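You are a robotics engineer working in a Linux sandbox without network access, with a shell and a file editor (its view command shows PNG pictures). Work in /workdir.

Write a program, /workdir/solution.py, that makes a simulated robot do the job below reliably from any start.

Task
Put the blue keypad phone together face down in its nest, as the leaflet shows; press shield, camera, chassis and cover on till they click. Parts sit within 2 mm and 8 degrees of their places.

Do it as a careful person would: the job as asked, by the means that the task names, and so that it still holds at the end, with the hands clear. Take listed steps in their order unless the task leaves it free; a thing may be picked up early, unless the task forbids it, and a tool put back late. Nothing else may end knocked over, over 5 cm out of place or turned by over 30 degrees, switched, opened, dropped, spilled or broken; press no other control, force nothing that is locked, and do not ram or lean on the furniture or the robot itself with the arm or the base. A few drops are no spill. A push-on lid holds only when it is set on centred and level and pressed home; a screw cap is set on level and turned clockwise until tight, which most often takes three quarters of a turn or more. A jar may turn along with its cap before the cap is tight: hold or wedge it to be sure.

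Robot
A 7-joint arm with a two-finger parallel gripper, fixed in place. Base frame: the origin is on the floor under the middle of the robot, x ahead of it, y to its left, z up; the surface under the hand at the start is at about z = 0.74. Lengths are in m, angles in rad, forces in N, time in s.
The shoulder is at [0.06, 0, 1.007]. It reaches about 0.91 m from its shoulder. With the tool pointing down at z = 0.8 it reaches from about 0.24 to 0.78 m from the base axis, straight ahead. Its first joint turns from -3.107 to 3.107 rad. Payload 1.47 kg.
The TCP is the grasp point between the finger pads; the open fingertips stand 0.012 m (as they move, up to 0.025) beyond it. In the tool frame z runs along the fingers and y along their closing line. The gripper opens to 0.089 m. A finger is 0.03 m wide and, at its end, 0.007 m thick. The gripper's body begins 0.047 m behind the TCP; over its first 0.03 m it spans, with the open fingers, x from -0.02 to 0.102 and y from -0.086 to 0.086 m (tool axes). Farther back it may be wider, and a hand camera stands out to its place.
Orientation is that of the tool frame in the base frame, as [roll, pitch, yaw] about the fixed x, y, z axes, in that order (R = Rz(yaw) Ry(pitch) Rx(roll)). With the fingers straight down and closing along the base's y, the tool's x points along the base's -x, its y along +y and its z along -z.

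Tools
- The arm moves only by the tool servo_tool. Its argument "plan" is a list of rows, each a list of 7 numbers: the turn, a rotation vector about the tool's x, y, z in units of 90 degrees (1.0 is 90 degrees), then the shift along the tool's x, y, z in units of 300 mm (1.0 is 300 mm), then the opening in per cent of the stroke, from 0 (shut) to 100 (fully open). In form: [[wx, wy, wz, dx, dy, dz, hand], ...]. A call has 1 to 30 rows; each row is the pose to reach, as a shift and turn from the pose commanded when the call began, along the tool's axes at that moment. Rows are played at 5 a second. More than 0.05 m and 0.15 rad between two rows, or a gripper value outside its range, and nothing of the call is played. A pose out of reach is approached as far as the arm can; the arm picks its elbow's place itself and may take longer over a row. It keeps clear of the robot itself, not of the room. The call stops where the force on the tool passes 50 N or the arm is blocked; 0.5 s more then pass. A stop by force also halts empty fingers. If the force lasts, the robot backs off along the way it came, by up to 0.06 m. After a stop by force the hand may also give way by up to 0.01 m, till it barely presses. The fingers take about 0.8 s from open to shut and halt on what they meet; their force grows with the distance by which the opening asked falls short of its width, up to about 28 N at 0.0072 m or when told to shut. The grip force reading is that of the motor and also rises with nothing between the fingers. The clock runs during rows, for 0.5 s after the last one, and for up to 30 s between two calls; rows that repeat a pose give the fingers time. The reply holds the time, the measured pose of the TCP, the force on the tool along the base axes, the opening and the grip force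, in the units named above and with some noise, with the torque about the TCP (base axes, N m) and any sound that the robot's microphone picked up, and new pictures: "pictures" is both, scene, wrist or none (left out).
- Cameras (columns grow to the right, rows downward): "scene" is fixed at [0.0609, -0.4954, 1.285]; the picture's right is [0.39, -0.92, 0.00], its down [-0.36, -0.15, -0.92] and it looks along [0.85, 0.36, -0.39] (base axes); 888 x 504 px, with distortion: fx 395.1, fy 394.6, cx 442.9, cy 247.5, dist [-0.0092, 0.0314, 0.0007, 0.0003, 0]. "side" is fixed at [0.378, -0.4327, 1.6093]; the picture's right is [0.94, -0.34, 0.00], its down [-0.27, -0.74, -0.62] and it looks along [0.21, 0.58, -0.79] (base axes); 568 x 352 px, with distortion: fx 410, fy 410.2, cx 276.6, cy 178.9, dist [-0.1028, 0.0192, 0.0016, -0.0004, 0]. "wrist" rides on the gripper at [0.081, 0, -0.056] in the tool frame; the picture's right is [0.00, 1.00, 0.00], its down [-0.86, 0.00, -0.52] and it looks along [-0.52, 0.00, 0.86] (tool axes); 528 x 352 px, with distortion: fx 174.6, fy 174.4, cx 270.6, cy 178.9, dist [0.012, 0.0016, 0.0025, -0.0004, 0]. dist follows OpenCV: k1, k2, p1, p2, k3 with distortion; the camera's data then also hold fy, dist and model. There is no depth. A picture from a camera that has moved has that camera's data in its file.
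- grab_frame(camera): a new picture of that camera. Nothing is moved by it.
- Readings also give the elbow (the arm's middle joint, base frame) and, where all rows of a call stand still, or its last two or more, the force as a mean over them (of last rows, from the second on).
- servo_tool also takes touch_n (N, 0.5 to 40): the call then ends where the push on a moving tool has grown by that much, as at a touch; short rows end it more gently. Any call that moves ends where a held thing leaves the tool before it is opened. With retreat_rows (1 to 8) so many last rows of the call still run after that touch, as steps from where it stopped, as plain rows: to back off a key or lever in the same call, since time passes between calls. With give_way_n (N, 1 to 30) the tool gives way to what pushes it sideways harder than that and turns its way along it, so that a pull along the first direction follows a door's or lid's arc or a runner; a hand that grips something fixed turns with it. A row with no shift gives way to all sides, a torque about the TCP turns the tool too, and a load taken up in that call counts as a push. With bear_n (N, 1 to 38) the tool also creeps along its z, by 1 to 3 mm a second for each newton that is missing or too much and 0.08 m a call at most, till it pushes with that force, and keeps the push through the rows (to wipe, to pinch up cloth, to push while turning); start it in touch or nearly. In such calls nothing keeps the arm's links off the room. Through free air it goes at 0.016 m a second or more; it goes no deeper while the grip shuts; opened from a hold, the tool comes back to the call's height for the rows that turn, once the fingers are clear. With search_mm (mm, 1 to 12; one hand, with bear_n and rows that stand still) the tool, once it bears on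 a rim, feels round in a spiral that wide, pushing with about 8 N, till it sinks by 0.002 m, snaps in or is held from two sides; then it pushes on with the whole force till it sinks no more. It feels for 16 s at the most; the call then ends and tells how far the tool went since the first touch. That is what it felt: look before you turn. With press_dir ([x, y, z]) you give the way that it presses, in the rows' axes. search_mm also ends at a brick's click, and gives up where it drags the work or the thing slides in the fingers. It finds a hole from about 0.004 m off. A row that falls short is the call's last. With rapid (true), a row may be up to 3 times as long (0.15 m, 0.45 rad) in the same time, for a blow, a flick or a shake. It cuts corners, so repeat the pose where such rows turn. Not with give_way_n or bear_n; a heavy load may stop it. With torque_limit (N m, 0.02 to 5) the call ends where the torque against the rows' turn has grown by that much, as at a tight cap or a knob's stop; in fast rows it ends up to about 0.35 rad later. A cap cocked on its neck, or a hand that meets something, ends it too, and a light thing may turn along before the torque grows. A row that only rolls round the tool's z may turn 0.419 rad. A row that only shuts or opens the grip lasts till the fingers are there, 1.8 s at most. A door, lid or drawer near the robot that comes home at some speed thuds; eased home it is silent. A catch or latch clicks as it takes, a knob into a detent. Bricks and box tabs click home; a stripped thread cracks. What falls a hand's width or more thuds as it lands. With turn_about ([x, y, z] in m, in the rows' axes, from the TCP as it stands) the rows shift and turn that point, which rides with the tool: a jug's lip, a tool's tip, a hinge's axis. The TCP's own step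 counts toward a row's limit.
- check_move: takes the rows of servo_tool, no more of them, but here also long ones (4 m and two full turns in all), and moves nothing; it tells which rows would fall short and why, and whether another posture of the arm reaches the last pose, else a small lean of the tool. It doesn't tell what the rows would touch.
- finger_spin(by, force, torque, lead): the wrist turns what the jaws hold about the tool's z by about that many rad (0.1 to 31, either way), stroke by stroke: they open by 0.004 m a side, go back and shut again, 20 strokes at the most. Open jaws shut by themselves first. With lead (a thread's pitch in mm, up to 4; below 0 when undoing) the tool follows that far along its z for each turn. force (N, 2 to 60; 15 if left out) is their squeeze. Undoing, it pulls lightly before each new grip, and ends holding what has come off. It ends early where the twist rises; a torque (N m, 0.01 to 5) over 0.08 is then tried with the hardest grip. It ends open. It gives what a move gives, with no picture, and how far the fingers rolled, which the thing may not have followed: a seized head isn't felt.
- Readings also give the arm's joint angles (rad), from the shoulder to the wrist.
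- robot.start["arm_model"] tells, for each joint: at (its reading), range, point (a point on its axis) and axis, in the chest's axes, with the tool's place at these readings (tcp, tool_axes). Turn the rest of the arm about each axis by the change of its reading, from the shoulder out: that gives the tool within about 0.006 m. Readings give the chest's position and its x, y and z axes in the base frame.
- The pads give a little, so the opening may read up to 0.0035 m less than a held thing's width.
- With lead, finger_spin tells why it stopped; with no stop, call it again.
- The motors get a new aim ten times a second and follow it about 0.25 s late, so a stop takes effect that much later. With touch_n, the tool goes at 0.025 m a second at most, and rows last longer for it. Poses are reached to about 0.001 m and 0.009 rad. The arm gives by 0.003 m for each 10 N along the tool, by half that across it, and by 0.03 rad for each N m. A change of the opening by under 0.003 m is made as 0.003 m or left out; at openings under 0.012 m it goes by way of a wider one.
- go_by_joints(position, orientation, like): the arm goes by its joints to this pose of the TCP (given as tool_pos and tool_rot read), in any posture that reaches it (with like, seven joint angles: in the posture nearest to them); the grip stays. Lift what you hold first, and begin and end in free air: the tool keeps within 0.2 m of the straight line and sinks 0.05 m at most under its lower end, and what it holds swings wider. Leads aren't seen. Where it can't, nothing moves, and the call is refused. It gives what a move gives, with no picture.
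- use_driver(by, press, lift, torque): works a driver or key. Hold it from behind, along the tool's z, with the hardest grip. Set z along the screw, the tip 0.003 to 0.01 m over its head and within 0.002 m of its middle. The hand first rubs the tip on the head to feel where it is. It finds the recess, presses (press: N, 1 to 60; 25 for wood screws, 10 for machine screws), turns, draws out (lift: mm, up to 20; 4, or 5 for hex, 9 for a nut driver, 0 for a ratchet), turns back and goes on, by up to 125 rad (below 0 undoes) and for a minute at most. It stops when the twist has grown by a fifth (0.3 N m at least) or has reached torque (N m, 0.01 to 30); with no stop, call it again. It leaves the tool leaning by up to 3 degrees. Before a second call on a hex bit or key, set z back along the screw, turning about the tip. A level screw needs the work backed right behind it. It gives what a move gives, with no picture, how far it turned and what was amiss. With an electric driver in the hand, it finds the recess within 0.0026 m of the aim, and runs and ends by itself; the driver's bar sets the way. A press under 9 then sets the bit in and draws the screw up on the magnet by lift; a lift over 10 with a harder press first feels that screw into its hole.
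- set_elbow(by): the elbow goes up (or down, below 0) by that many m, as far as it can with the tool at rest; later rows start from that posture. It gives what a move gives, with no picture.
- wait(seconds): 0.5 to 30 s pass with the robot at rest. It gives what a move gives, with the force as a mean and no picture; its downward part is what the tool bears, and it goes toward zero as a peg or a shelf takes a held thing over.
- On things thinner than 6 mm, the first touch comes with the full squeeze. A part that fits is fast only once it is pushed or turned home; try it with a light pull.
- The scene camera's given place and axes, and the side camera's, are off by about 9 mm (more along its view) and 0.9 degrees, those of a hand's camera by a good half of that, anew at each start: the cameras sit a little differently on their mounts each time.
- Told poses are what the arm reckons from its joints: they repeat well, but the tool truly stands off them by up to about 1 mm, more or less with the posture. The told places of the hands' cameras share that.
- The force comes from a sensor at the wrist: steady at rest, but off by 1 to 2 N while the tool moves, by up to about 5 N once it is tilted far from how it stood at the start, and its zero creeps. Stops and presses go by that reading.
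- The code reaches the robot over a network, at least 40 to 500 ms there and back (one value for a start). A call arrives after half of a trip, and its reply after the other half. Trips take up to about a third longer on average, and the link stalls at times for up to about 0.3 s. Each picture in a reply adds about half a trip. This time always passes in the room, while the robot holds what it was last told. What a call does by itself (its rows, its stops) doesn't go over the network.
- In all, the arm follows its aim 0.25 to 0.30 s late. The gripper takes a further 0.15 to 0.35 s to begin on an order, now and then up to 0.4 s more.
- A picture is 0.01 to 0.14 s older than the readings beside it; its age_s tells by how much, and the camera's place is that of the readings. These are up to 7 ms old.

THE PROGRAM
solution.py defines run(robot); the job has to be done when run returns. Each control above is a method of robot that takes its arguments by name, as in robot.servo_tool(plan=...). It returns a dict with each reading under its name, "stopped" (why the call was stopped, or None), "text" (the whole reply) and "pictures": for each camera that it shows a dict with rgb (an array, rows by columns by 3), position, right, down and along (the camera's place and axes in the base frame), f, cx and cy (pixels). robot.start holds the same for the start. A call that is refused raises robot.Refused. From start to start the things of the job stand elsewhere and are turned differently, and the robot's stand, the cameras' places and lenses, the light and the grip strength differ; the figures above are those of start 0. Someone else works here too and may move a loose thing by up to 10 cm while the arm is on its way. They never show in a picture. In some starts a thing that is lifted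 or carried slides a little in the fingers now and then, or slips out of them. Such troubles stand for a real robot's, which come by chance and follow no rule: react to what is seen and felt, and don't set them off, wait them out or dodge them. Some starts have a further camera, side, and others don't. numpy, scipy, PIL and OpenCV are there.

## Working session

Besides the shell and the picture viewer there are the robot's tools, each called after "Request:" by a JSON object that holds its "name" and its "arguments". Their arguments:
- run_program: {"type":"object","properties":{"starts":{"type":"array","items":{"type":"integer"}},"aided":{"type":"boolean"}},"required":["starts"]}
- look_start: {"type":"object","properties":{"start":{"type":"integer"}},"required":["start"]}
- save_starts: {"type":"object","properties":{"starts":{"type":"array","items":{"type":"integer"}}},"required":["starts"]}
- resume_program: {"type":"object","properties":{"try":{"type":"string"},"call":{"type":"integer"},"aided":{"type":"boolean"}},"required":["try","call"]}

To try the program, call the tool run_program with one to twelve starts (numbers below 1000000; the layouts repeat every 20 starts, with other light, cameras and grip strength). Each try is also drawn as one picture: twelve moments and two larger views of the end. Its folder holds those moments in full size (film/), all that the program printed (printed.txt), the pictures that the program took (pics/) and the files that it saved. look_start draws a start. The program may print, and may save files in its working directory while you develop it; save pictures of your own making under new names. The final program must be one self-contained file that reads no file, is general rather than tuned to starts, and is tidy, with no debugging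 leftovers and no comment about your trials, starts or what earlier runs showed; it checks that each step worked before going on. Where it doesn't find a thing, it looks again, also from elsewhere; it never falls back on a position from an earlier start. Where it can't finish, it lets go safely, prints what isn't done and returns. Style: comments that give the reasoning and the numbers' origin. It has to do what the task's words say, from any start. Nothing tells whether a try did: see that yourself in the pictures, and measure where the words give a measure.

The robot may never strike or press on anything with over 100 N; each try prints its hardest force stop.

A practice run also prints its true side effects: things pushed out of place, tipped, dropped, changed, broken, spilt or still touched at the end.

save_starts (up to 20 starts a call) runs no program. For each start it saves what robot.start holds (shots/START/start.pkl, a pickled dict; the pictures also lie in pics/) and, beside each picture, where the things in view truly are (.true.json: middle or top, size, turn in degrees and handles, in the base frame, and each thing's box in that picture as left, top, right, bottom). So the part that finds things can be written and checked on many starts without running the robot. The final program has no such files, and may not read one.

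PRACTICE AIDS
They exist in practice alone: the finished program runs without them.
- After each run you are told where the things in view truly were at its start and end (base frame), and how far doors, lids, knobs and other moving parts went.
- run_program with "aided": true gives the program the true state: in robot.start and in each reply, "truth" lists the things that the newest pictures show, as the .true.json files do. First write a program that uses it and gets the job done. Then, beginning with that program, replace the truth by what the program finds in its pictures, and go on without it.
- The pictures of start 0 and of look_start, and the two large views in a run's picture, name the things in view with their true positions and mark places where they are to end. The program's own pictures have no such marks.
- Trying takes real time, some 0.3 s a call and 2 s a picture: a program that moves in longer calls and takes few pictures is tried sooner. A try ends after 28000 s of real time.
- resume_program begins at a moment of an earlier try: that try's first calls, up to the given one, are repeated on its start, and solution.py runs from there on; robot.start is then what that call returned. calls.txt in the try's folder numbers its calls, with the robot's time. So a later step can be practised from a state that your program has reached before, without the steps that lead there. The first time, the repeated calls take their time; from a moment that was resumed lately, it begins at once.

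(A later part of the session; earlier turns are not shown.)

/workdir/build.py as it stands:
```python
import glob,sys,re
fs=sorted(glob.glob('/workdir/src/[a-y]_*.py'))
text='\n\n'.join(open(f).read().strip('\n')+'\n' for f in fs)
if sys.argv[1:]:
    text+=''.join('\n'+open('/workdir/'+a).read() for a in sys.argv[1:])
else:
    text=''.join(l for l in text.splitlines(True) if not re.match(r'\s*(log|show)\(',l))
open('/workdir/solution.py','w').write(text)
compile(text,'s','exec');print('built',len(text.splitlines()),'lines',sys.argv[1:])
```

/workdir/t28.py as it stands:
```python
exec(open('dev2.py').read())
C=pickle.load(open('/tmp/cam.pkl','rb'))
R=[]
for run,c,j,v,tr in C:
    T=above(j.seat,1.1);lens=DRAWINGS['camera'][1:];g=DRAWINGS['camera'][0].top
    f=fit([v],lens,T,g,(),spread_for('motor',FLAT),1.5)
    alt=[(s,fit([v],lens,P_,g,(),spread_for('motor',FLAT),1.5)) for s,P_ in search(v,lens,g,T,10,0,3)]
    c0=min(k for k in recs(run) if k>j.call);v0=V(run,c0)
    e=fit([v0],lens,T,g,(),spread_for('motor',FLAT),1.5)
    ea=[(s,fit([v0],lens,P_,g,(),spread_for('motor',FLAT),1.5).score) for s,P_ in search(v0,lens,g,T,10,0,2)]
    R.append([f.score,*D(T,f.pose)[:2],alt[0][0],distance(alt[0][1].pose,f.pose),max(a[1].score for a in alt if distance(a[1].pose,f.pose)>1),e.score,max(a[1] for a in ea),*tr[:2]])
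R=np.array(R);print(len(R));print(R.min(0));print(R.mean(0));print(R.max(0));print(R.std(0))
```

```bash
cd /workdir && sed -n 331,700p src/g_job.py; cat z_dev.py
```

```text
            goal = above(goal, max(0, arm.tool[2, 3] - goal[2, 3] + 0.3))
            log('  !! ground', toe_height(goal, grip.width) - T[2, 3])
            if toe_height(goal, grip.width) > T[2, 3] + part.size[2] - 0.5:
                raise Hitch(f'the fingers do not get round the {name}')
        arm.land(goal, 0.45, 5)
        return T

    def swing(self, name, T, top):
        """A long part that lies across the arm's way is out of reach for a square grip. Fingers that
        close on it askew turn it on its rails till it is square to them, and so within reach."""
        arm = self.arm
        off = wrap(bearing(T) - yaw_of(T) - Q, np.pi)
        grip = self.plan_grip(name, T, np.sign(off) * np.arange(0.3, 0.65, 0.1))
        if grip is None or not is_long(name):
            raise Unfinished(f'the {name} is out of reach')
        T = self.close_on(name, T, grip, top)
        arm.grip(PARTS[name].size[0] - SQUEEZE)
        log('  skew grip', np.degrees(off), arm.opening, arm.reply['grip_force'], arm.force)
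        arm.grip(min(STROKE, grip.width + 12))
        arm.go(above(arm.aim, 20), step=5)
        turned = T @ pose(yaw=wrap(heading_of(grip.tool) - Q))
        for _, P in search(arm.look(), DRAWINGS[name], MAT, turned, 30, 0.6, 1):
            self.spots[name] = P
        log('  swung', turned, self.spots[name], truth(name))

    def pick(self, name, T, grip, top):
        arm = self.arm
        T = self.close_on(name, T, grip, top)
        arm.grip(grip.width - SQUEEZE)
        log('  gripped', arm.opening, arm.reply['grip_force'], arm.force, arm.miss(T @ grip.tool, 50))
        if not arm.holds() or arm.opening > grip.width + 2:
            raise Hitch(f'the {name} is not gripped as it should be')
        # The pads centre the part and square it; along them it stays where it lay.
        view = arm.look(grip.width, 0.5)
        x, _, z, _, pitch, _ = untwist(inv(T @ grip.tool) @ view.tool)
        self.load = Load(grip, inv(grip.tool @ twist([x, 0, z, 0, pitch, 0])))
        self.rests.setdefault(name, T)
        log('  in grip', truth(name), view.tool @ self.load.held)
        show(f'{name}_c', [view], [(DRAWINGS[name], view.tool @ self.load.held)])
        arm.go(above(arm.aim, 10), step=3)

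    def place(self, name):
        """The fingers reach below the part, so it is let go with their tips 1 mm over the phone, and
        slides down between them. That also leaves a push fit free to follow its lead-in; held
        fast, it would jerk the phone into line and make the loose parts hop."""
        arm, part, (grip, held) = self.arm, PARTS[name], self.load
        goal, seat = self.hand_at_seat(name, held), self.seat[2, 3]
        foot = apply(goal @ held, corners_of(DRAWINGS[name][:1]) * (1, 1, 0))[:, 2].min()
        hover = above(goal, 1.0 + seat + max(part.rim - foot, part.deck - toe_height(goal, grip.width)))
        self.travel(above(hover, 4), step=20)
        arm.land(hover, 0.2, max(part.size) / 2)
        log('  hover', arm.miss(goal, max(part.size) / 2), arm.force)
        if not arm.holds():
            raise Hitch(f'the {name} slipped out')
        log('  before release', arm.tool @ held, arm.opening, arm.reply['grip_force'])
        self.load, self.spots[name] = None, self.seat
        arm.let_go(grip.width)

    # --- seating

    def inspect(self, name, view):
        """Where the part lies, measured against its carrier in one picture. If it is not found in its
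        seat, it is sought round that, on top of its neighbours."""
        T = above(self.seat, PROUD if name in PUSH_FITS else 0)
        solids, (ground, others), spread = seated(name), self.scene(name, T), spread_for(name, FLAT)
        pattern, backdrop = DRAWINGS[name], GREEN
        if name == 'camera':
            # Its dark edges are lost in its dark fence; only its round lens stands out.
            body, *solids = DRAWINGS[name]
            pattern, ground, backdrop, others, spread = solids, body.top, body.top, [], spread_for('motor', FLAT)
        f = fit([view], solids, T, ground, others, spread, 1.5)
        if f.score < 0.6:
            for _, P in search(view, pattern, backdrop, T, 10, spread[5], 2):
                P = above(P, FENCE if misfit(name, T, P) > NEAR else 0)
                f = max(f, fit([view], solids, P, ground, others, spread, 1.5), key=lambda f: f.score)
        show(f'{name}_f', [view], [(solids, f.pose)])
        log('  !! low score' if f.score < 0.4 else '  score', f.score, D(T, f.pose))
        if f.score < 0.3:
            raise Hitch(f'the {name} is not seen in its seat')
        if not is_long(name):
            self.follow(name, view, [(seated(name), f.pose)])
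        log('  RESULT', f.score, D(self.seat, f.pose)[[0, 1, 5]], misfit(name, self.seat, f.pose), truth(name))
        self.spots[name] = above(f.pose, self.seat[2, 3] - f.pose[2, 3])
        return self.spots[name]

    def pat(self, name, point):
        """Sets the shut fingers on a point of the part; gives how much higher it stands than drawn.
        Fingers that have to tip for reach are set down by their lower edge."""
        arm = self.arm
        P = point @ pose(z=tip(0)) @ hand(0)
        if not reachable(P):
            heading, half = (Q, FINGER) if name == 'camera' else (0, 7)
            P = self.within_reach(point @ pose(0, half - 2, tip(0)) @ hand(heading), point[:3, 3])
        self.travel(above(P, 9), 0)
        arm.grip(0)
        arm.land(above(P, 4), 0.5, 1)
        height = arm.sound_height(8)
        if height is None:
            raise Hitch(f'the {name} is not felt in its seat')
        log('  PAT', height - point[2, 3], np.median(self.levels), arm.force)
        return height - point[2, 3]

    def rub(self, T):
        """Draws a part that rides on its fence toward its seat under the fingers. The fence stops
        it, so the fingers go 1 mm farther, which the arm's play takes up."""
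        arm = self.arm
        shift, turn = self.seat[:3, 3] - T[:3, 3], wrap(yaw_of(self.seat) - yaw_of(T))
        shift *= 1 + 1 / max(np.linalg.norm(shift), 0.3)
        log('  !! rub', shift, np.degrees(turn))
        arm.play([pose(*(t * shift)) @ T @ pose(yaw=t * turn) @ inv(T) @ arm.aim
                  for t in (*np.linspace(0, 1, 8), 1, 1)], bear_n=3)

    def skim(self, name, T, choice):
        """A rubber pad clings to the shell and can't be rubbed along. So the slanted end of the shut
        fingers skims in over its raised edge, at the height of a pad that is home, and pushes it
        only till it drops in. `choice` counts down from the edge that stands out most."""
        arm, (w, h, top) = self.arm, PARTS[name].size
        strokes = []
        for way, depth, width in ((0, w, h), (Q, h, w), (2 * Q, w, h), (-Q, h, w)):
            aside = max(width / 2 - 8, 0)
            edges = [T @ pose(yaw=way) @ pose(-depth / 2, y) for y in (-aside, aside)]
            home = self.seat @ pose(yaw=way) @ pose(-depth / 2)
            out, E = max(((-(inv(home) @ E)[0, 3], E) for E in edges), key=lambda e: e[0])
            P = (E @ pose(-1.2, 0, top + 0.1 + np.median(self.levels)) @ twist([0, 0, 0, 0, -0.35, 0])
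                 @ pose(FINGER, 0, tip(0)) @ hand(0 if 0 <= way <= Q else 2 * Q))
            log('    edge', np.degrees(way), out, reachable(P))
            if reachable(P):
                strokes.append((out, E[:3, 0], P))
        if not strokes:
            raise Hitch(f'the edges of the {name} are out of reach')
        out, way, P = sorted(strokes, key=lambda s: -s[0])[choice % len(strokes)]
        log('  !! skim', out, way)
        self.travel(above(P, 6), 0)
        arm.land(above(P, 2), 0.25, 1)
        arm.go(P, pose(*((out + 4) * way)) @ P, step=0.7)
        log('   skimmed', arm.force, arm.miss(arm.aim, 1))
        arm.rise(8)

    def square(self, grip):
        """The camera clicks only if it lies square to about 2 degrees, which no picture tells; from a
        leaning hand it falls less true than that. Fingers that close on it where it lies square it."""
        arm, P = self.arm, self.seat @ grip.tool
        P = above(P, self.nest[2, 3] + OVER_FENCES - toe_height(P, grip.width))
        self.travel(above(P, 6), grip.width + 8)
        arm.land(P, 0.2, 5)
        log('  !! square', arm.force, arm.miss(P, 5))
        arm.grip(grip.width - SQUEEZE)
        log('  squared', arm.opening, arm.force)
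        arm.let_go(grip.width)

    def press(self):
        """Presses harder step by step till the click. The arm gives outward under load and would
        drag the part, so each step also eases off the sideways force."""
        arm = self.arm
        heard, z, last = arm.clicks, arm.tool[2, 3], 3
        for force in (8, 13, 18, 23, 28, 33, 38):
            side = 0.15 * arm.force[:2] - 0.07 * (force - last) * unit(bearing(arm.aim))
            arm.play([pose(*(side * k / 3)) @ arm.aim for k in (1, 2, 3, 3)],
                     bear_n=force, press_dir=(-arm.aim[2, :3]).tolist())
            last = force
            log('  press', force, arm.tool[2, 3] - z, arm.force)
            if arm.clicks > heard:
                break
        log('  CLICK', arm.clicks > heard)

    def sim_astray(self, view, T):
        """Whether the SIM, the lightest part, has hopped out of its seat as the chassis came down at
        T. It shows through the chassis' window, within 1.2 mm of the middle if it is home."""
        home = self.seat_of('SIM')
        window = T @ inv(self.seat) @ home
        f = fit([view], DRAWINGS['SIM'], window, BLACK)
        log('  sim', f.score, D(window, f.pose)[[0, 1, 5]], distance(home, f.pose))
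        return f.score < 0.3 or min(distance(window, f.pose), distance(home, f.pose)) > 1.8

    def settle(self, name, grip, clicks):
        """Looks and feels that the part is in its seat, where its fence leaves it 0.8 mm of play, and
        clicks it home if it is a push fit. `clicks` is how many had been heard before."""
        arm, level = self.arm, np.median(self.levels)
        for attempt in range(8):
            view = self.seat_view(name, grip)
            T = self.inspect(name, view)
            off = misfit(name, self.seat, T)
            proud = PROUD if name in PUSH_FITS and arm.clicks == clicks else 0
            if off > (RUBBED if attempt < (2 if proud else 4) else NEAR):
                self.pick(name, T, self.plan_grip(name, T) or grip, view)
                raise Hitch(f'the {name} lay beside its seat')
            if name == 'chassis' and proud and (attempt == 4 or self.sim_astray(view, T)):
                raise Jam('something under the chassis is out of place')

            # A part that a rub does not move and that lies low is in, and only seen amiss. The
            # ends of a long push fit are seen only to 2 mm or so, but its click tells the truth.
            allowed = 1.3 + min(attempt, 3) * (0.6 if is_long(name) else 0.3)
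            if proud and is_long(name) and attempt % 2 == 0:
                allowed = 3.0
            if name == 'camera' and proud and off < allowed and (attempt or lean_of(grip.tool) > 0.1):
                self.square(grip)
            height = max(self.pat(name, T @ pose(*point)) for point in PARTS[name].pats) - proud
            if height < level - 2:
                raise Hitch(f'the {name} is not felt in its seat')
            home = height < level + (0.65 if attempt < 3 else 0.8) and off < allowed
            if home and proud:
                self.press()
            elif not home and name not in KEY_PADS:
                self.rub(T)
            arm.rise(8)
            if not home and name in KEY_PADS:
                self.skim(name, T, 0 if off > 1.2 else attempt % 3)

            if home and (name not in PUSH_FITS or arm.clicks > clicks):
                # The touch may have pushed it the last of the way.
                if off > 0.7 and not is_long(name):
                    T = self.inspect(name, self.seat_view(name, grip))
                if name in PUSH_FITS or misfit(name, self.seat, T) < allowed + 0.3:
                    self.placed[name] = T
                    self.levels.append(height)
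                    return
        raise Unfinished(f'the {name} does not go home')

    # --- the steps in order

    def back_off(self, name):
        """After a hitch: up and a little back, and on with the part if it is still in the hand."""
        arm = self.arm
        if self.load and not arm.holds():
            T = arm.tool @ self.load.held
            self.load, self.spots[name] = None, pose(*T[:2, 3], self.nest[2, 3] + REST, yaw_of(T))
        if not self.load and arm.holds():
            arm.grip(min(STROKE, arm.opening + 8))
        self.retreat(25)

    def retreat(self, by):
        arm = self.arm
        arm.rise(20)
        arm.play(arm.line(arm.aim, pose(*(-by * unit(bearing(arm.aim))), by) @ arm.aim, 20))

    def seat_of(self, name):
        return self.placed.get(PARTS[name].carrier, self.nest) @ pose(*PARTS[name].seat)

    def recheck(self, name):
        """Looks that fitting its neighbours has not knocked a part out of its seat."""
        self.seat = self.seat_of(name)
        del self.placed[name]
        log('## recheck', name)
        with suppress(Hitch):
            T = self.inspect(name, self.seat_view(name, grip_on(name, 0, 0)))
            if misfit(name, self.seat, T) < 1.6:
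                self.placed[name] = T
                return
        log('  !! recheck failed', name)
        self.install(name)

    def take_off(self, name, grip):
        """Lays a part that won't go home back on its rest, and puts right what lies under it."""
        self.seat, T = self.rests[name], above(self.spots[name], PROUD)
        self.pick(name, T, grip, self.top_view(name, T, grip, STROKE))
        self.place(name)
        for hidden in HIDES[name]:
            self.recheck(hidden)
        self.seat = self.seat_of(name)

    def install(self, name):
        """Finds, fetches and seats a part. After a hitch it goes on from wherever the part is then."""
        self.seat, clicks = self.seat_of(name), self.arm.clicks
        for attempt in range(8):
            try:
                if self.load is None:
                    grip = self.plan_grip(name, self.spots[name]) or grip_on(name, 0, 0)
                    if name != 'shell' and distance(self.spots[name], self.nest) > 100:
                        self.follow(name, self.seat_view(name, grip))
                    T, top = self.locate(name)
                    if misfit(name, self.seat, T) > RUBBED:
                        grip = self.plan_grip(name, T)
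                        if grip is None:
                            self.swing(name, T, top)
                            continue
                        self.pick(name, T, grip, top)
                if self.load:
                    grip = self.load.grip
                    self.place(name)
                return self.settle(name, grip, clicks)
            except Jam as why:
                print(f'{name}: {why}; taking it off again')
                log('  !! Jam', truth('SIM'))
                self.take_off(name, grip)
            except Hitch as why:
                print(f'{name}: {why}; trying again')
                log('  !! Hitch', why, truth(name))
                self.back_off(name)
        raise Unfinished(f'the {name} would not go into its seat')

    def run(self):
        self.find_nest()
        self.calibrate()
        self.spots = dict.fromkeys(PARTS, self.nest @ pose(0, -150, REST))
        self.survey(42)
        for name in PARTS:
            for hidden in HIDES.get(name, ())[:-1]:     # the last of them has only just been looked at
                self.recheck(hidden)
            self.install(name)

    def withdraw(self):
        """Lets go just over what lies under the hand, and goes up and back toward the robot."""
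        arm = self.arm
        arm.aim = arm.tool
        if arm.holds():
            arm.feel(45, step=3)
            arm.grip(min(STROKE, arm.opening + 8))
        self.retreat(80)


def run(robot):
    job = Assembly(robot)
    try:
        job.run()
    except (Unfinished, Hitch, robot.Refused) as why:
        print(f'Not done: {why}. Still to be fitted:', ', '.join(n for n in PARTS if n not in job.placed))
    finally:
        job.withdraw()
import pickle,time
np.set_printoptions(linewidth=250,suppress=True,precision=2,legacy='1.25')
def fmt(a):
    if isinstance(a,np.ndarray) and a.shape==(4,4):
        return '[%.2f %.2f %.2f %.2f°]'%(*a[:3,3],np.degrees(yaw_of(a)))
    if isinstance(a,(float,np.floating)): return '%.2f'%a
    if isinstance(a,tuple): return '('+' '.join(map(fmt,a))+')'
    return str(a)
NC=[0]
LOGF=open('log.txt','w')
def log(*a): print('#%d'%NC[0],*map(fmt,a),file=LOGF,flush=True)
def D(A,B): return untwist(inv(A)@B)*[1,1,1,57.3,57.3,57.3]
NAMES={'shell':'blue front shell','number pad':'white number pad','menu pad':'green menu pad','screen':'small screen module','earpiece':'black earpiece','board':'long green board','camera':'square camera','shield':'steel board shield','motor':'coin motor','torch':'white torch module','SIM':'yellow sim card','speaker':'ringer speaker','chassis':'rear chassis','battery':'small grey battery','cover':'blue battery cover'}
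TRUTH={}
def truth(n):
    t=TRUTH.get(NAMES[n])
    return '' if t is None else 'TRUE %s yaw %s tilt %s z %s'%([round(1000*c) for c in t['centre'][:2]],t.get('yaw'),t.get('tilt'),[round(1000*c) for c in t.get('foot_top_z',[])])
def sounds(r):
    return [l for l in r['text'].split('\n') if not l.split(':')[0] in ('time','tool_pos','tool_rot','contact_force','moment','opening','grip_force','joint angles','elbow','chest position','chest axes','mean force','stops so far',"joints allow a turn about the tool's z of",'truth') and len(l)<300]
def show(tag,views,things):
    ims=[]
    for v in views:
        uv=v.project(things[0][1],corners_of(things[0][0]));h,w=v.clear.shape
        u0,v0=np.clip(uv.min(0)-22,0,(w,h)).astype(int);u1,v1=np.clip(uv.max(0)+22,0,(w,h)).astype(int)
        if min(u1-u0,v1-v0)<8: continue
        fine,_=draw(v,things,(u0,v0,u1,v1))
        im=cv2.resize(v.rgb[v0:v1,u0:u1],None,fx=FINE,fy=FINE,interpolation=cv2.INTER_CUBIC)
        im=(255*np.clip(im/255*1.2,0,1)**0.65).astype(np.uint8)[:,:,::-1].copy()
        e=(fine!=np.roll(fine,1,0))|(fine!=np.roll(fine,1,1));im[e]=im[e]//2+np.array((127,0,127),np.uint8)
        c=cv2.resize(v.clear[v0:v1,u0:u1],None,fx=FINE,fy=FINE,interpolation=cv2.INTER_NEAREST);im[(c!=np.roll(c,1,0))|(c!=np.roll(c,1,1))]=(0,255,255)
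        ims.append(im)
    for k,im in enumerate(ims): cv2.imwrite('ov_%03d_%s%d.jpg'%(NC[0],tag.replace(' ','-'),k),im,[1,92])
_read=Arm.read
def read(self,reply):
    _read(self,reply)
    if reply['stopped'] and 'as was asked' not in str(reply['stopped']): log('STOP',reply['stopped'])
Arm.read=read
VIEWS=[]
_look=Arm.look
def look(self,*a,**k):
    v=_look(self,*a,**k)
    VIEWS.append(dict(call=NC[0],pic={**LAST[0],'rgb':cv2.imencode('.png',LAST[0]['rgb'])[1]},tool=v.tool,X=self.mount_error,opening=self.opening,args=(a,k),mount=self.mount))
    return v
Arm.look=look
LAST=[None]
JOB=[None];SEEN={};NOW=[None]
def monitor(ts):
    j=JOB[0]
    if j is None: return
    by={t['name']:t for t in ts}
    sh=TRUTH.get(NAMES['shell'])
    for n,full in NAMES.items():
        t=by.get(full)
        if t is None or n==NOW[0] and j.load: continue
        p=np.array(t['centre'])*1000
        if n in j.placed and n!='shell':
            if NAMES['shell'] not in by: continue
            p=apply(inv(pose(*(np.array(sh['centre'][:2])*1000),754,np.radians(sh['yaw']))),p);key=n+'*'
        else: key=n
        cur=np.r_[p,t.get('tilt',0)]
        if key in SEEN and np.abs(cur-SEEN[key]).max()>1.8 and n!=NOW[0]: log('  !! MOVED',key,SEEN[key],'->',cur);SEEN[key]=cur
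        if key not in SEEN or n==NOW[0]: SEEN[key]=cur
class Spy:
    def __init__(s,r): s._r=r; s.start=r.start; s.Refused=r.Refused
    def __getattr__(s,n):
        f=getattr(s._r,n)
        def g(**k):
            NC[0]+=1; o=f(**k)
            if n=='grab_frame': LAST[0]=o['pictures'][k['camera']]
            if n!='grab_frame' and [l for l in sounds(o) if not l.startswith('stopped')]: log('   TEXT',[l for l in sounds(o) if not l.startswith('stopped')])
            for t in o.get('truth') or []: TRUTH[t['name']]=t
            if n=='grab_frame': monitor(o.get('truth') or [])
            return o
        return g
_install=Assembly.install
STATES={}
def install(self,name):
    a=self.arm
    STATES[name]=dict(call=NC[0],job={k:pickle.loads(pickle.dumps(v)) for k,v in self.__dict__.items() if k!='arm'},arm={k:getattr(a,k) for k in ('aim','asked','mount','mount_error')})
    log('#### INSTALL',name,'t=%d cpu=%d'%(a.reply.get('time',0),time.process_time()),[l for l in a.reply['text'].split('\n') if l.startswith('joint angles')],D(a.aim,a.tool))
    JOB[0]=self;NOW[0]=name
    return _install(self,name)
Assembly.install=install
_run=run
def run(robot):
    try: _run(Spy(robot))
    finally: log('END',' '.join('%s%s'%(k,v.round().astype(int).tolist()) for k,v in SEEN.items() if k[-1]=='*').replace(' ',''));pickle.dump(VIEWS,open('views.pkl','wb'));pickle.dump(STATES,open('states.pkl','wb'))
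```

```bash
cd /workdir && sed -i 's/max(a\[1\].score for a in alt if distance(a\[1\].pose,f.pose)>1)/max([0]+[a[1].score for a in alt if distance(a[1].pose,f.pose)>1])/' t28.py && python build.py z_dev.py && cat dev2.py | head -40 && timeout 550 python t28.py; cat st.py
```

```text
built 1476 lines ['z_dev.py']
import pickle,glob,sys,time,types
for f in sorted(glob.glob('/workdir/src/[a-y]_*.py')): exec(open(f).read())
from mont import mont
np.set_printoptions(linewidth=200,suppress=True,precision=2,legacy='1.25')
def P(a): return '[%.2f %.2f %.2f %.2f°]'%(*a[:3,3],np.degrees(yaw_of(a)))
def D(A,B): return untwist(inv(A)@B)*[1,1,1,57.3,57.3,57.3]
_c={}
def recs(run):
    if run not in _c: _c[run]={r['call']:r for r in pickle.load(open((glob.glob(f'/workdir/runs/{run}/views.pkl')+glob.glob(f'/workdir/runs/{run}*/views.pkl'))[0],'rb'))}
    return _c[run]
def V(run,call,X=None,**kw):
    r=recs(run)[call]
    if r['pic']['rgb'].ndim<3: r['pic']['rgb']=cv2.imdecode(r['pic']['rgb'],1)
    a=Arm.__new__(Arm); a.robot=types.SimpleNamespace(grab_frame=lambda camera:{'pictures':{'wrist':r['pic']}})
    a.mount=r['mount'];a.mount_error=r['X'] if X is None else X;a.opening=r['opening'];a.tool=r['tool']
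    return a.look(*r['args'][0],**{**r['args'][1],**kw})
def overlay(v,things,m=22,z=4,gain=1.2,full=False):
    uv=v.project(things[0][1],corners_of(things[0][0]));h,w=v.clear.shape
    u0,v0=np.clip(uv.min(0)-m,0,(w,h)).astype(int);u1,v1=np.clip(uv.max(0)+m,0,(w,h)).astype(int)
    if full: u0,v0,u1,v1=0,0,w,h
    fine,_=draw(v,things,(u0,v0,u1,v1))
    im=cv2.resize(v.rgb[v0:v1,u0:u1],None,fx=FINE,fy=FINE,interpolation=cv2.INTER_CUBIC)
    im=(255*np.clip(im/255*gain,0,1)**0.65).astype(np.uint8)[:,:,::-1].copy()
    e=(fine!=np.roll(fine,1,0))|(fine!=np.roll(fine,1,1));im[e]=im[e]//2+np.array((127,0,127),np.uint8)
    c=cv2.resize(v.clear[v0:v1,u0:u1],None,fx=FINE,fy=FINE,interpolation=cv2.INTER_NEAREST);im[(c!=np.roll(c,1,0))|(c!=np.roll(c,1,1))]=(0,255,255)
    return im if z==FINE else cv2.resize(im,None,fx=z/FINE,fy=z/FINE,interpolation=cv2.INTER_AREA)
def gridded(v,T,size,scale=0.15,step=10,gain=1.2,gam=0.6):
    w,h=(int(round(s/scale)) for s in size)
    tp=np.array([[scale,0,-scale*(w-1)/2],[0,-scale,scale*(h-1)/2],[0,0,0],[0,0,1]])
    H=v.K@(inv(v.camera)@T)[:3]@tp
    im=cv2.warpPerspective(v.rgb,H,(w,h),flags=cv2.INTER_CUBIC|cv2.WARP_INVERSE_MAP)
    im=np.clip(255*np.clip(im/255*gain,0,1)**gam,0,255).astype(np.uint8)[:,:,::-1].copy()
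    if step:
      for x in np.arange(-200,200,step):
        for y in np.arange(-200,200,step):
            u,vv=int(round((w-1)/2+x/scale)),int(round((h-1)/2-y/scale))
            if 0<=u<w and 0<=vv<h: cv2.drawMarker(im,(u,vv),(255,0,255) if x or y else (0,255,255),cv2.MARKER_CROSS,5 if x and y else 11)
    return im
def row(ims,out='/tmp/m.png',maxw=1800):
    rows=[[]];x=0
47
[ 0.53 -0.43 -0.57  0.46  0.    0.   -0.15  0.09 -1.98 -2.21]
[ 0.66  0.08 -0.21  0.59  0.01  0.21  0.03  0.25  0.04 -0.47]
[0.75 0.71 0.23 0.69 0.03 0.44 0.24 0.44 2.58 0.7 ]
[0.05 0.23 0.2  0.05 0.01 0.08 0.13 0.08 0.83 0.54]
import re,sys,glob,numpy as np
from collections import defaultdict
A=defaultdict(lambda:defaultdict(list))
for d in sorted(sum([glob.glob(f'runs/{a}*') for a in sys.argv[1:]],[])):
    name=None;ev=[];mx=0
    for l in open(d+'/log.txt'):
        m=re.search(r'INSTALL (.*) t=',l)
        if m: name=m.group(1)
        m=re.search(r'spot (.*?) (\d\.\d\d) .* next (\S+)',l)
        if m: A[m.group(1)]['spot'].append(float(m.group(2)));A[m.group(1)]['next'].append(float(m.group(3)))
        m=re.search(r'== (.*?) (\d\S*) ',l)
        if m: A[name]['close'].append(float(m.group(2)))
        m=re.search(r'located (\S+) (\S+)',l)
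        if m: A[name]['slant'].append(float(m.group(2)))
        m=re.search(r'RESULT (\S+) \[.*?\] (\S+)',l)
        if m: A[name]['seat'].append(float(m.group(1)));A[name]['off'].append(float(m.group(2)))
        m=re.search(r'PAT (\S+) (\S+)',l)
        if m: A[name]['pat'].append(float(m.group(1))-float(m.group(2)))
        m=re.search(r'whole (\S+)',l)
        if m: A[name]['whole'].append(float(m.group(1)))
        m=re.search(r'press (\d+) ',l)
        if m: F=int(m.group(1))
        if 'CLICK' in l: A[name]['F'].append(F)
        m=re.search(r'(before release).*TRUE \[(-?\d+), (-?\d+)\] yaw (\S+) tilt (\S+) z \[(\d+), (\d+)\] \[(\S+) (\S+) (\S+) (\S+)°',l)
        if m:
            x,y,yaw,tilt,z0,z1,X,Y,Z,W=map(float,m.groups()[1:])
            if max(abs(x-X),abs(y-Y),abs(z0-Z))>2: ev.append('SLIDE %s (%.0f %.0f %.0f t%d)'%(name,x-X,y-Y,z0-Z,tilt))
        if ('!!' in l and 'MOVED' not in l) or 'STOP' in l or 'hover False' in l or 'CLICK False' in l or ('MOVED' in l and '*' not in l): ev.append('%s:%s'%(name,' '.join(l.split())[:60]))
    print(d[5:],*ev,sep=' | ')
for n,a in A.items():
    print('%-10s'%n,'spot>=%.2f next<=%.2f close>=%.2f slant>=%.2f seat>=%.2f whole>=%.2f off %.2f/%.2f pat %.2f..%.2f'%(min(a['spot']),max(a['next']),min(a['close']),min(a['slant']),min(a['seat']),min(a['whole'] or [0]),np.median(a['off']),max(a['off']),min(a['pat']),max(a['pat'])),sorted(a['F']) or '')
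```

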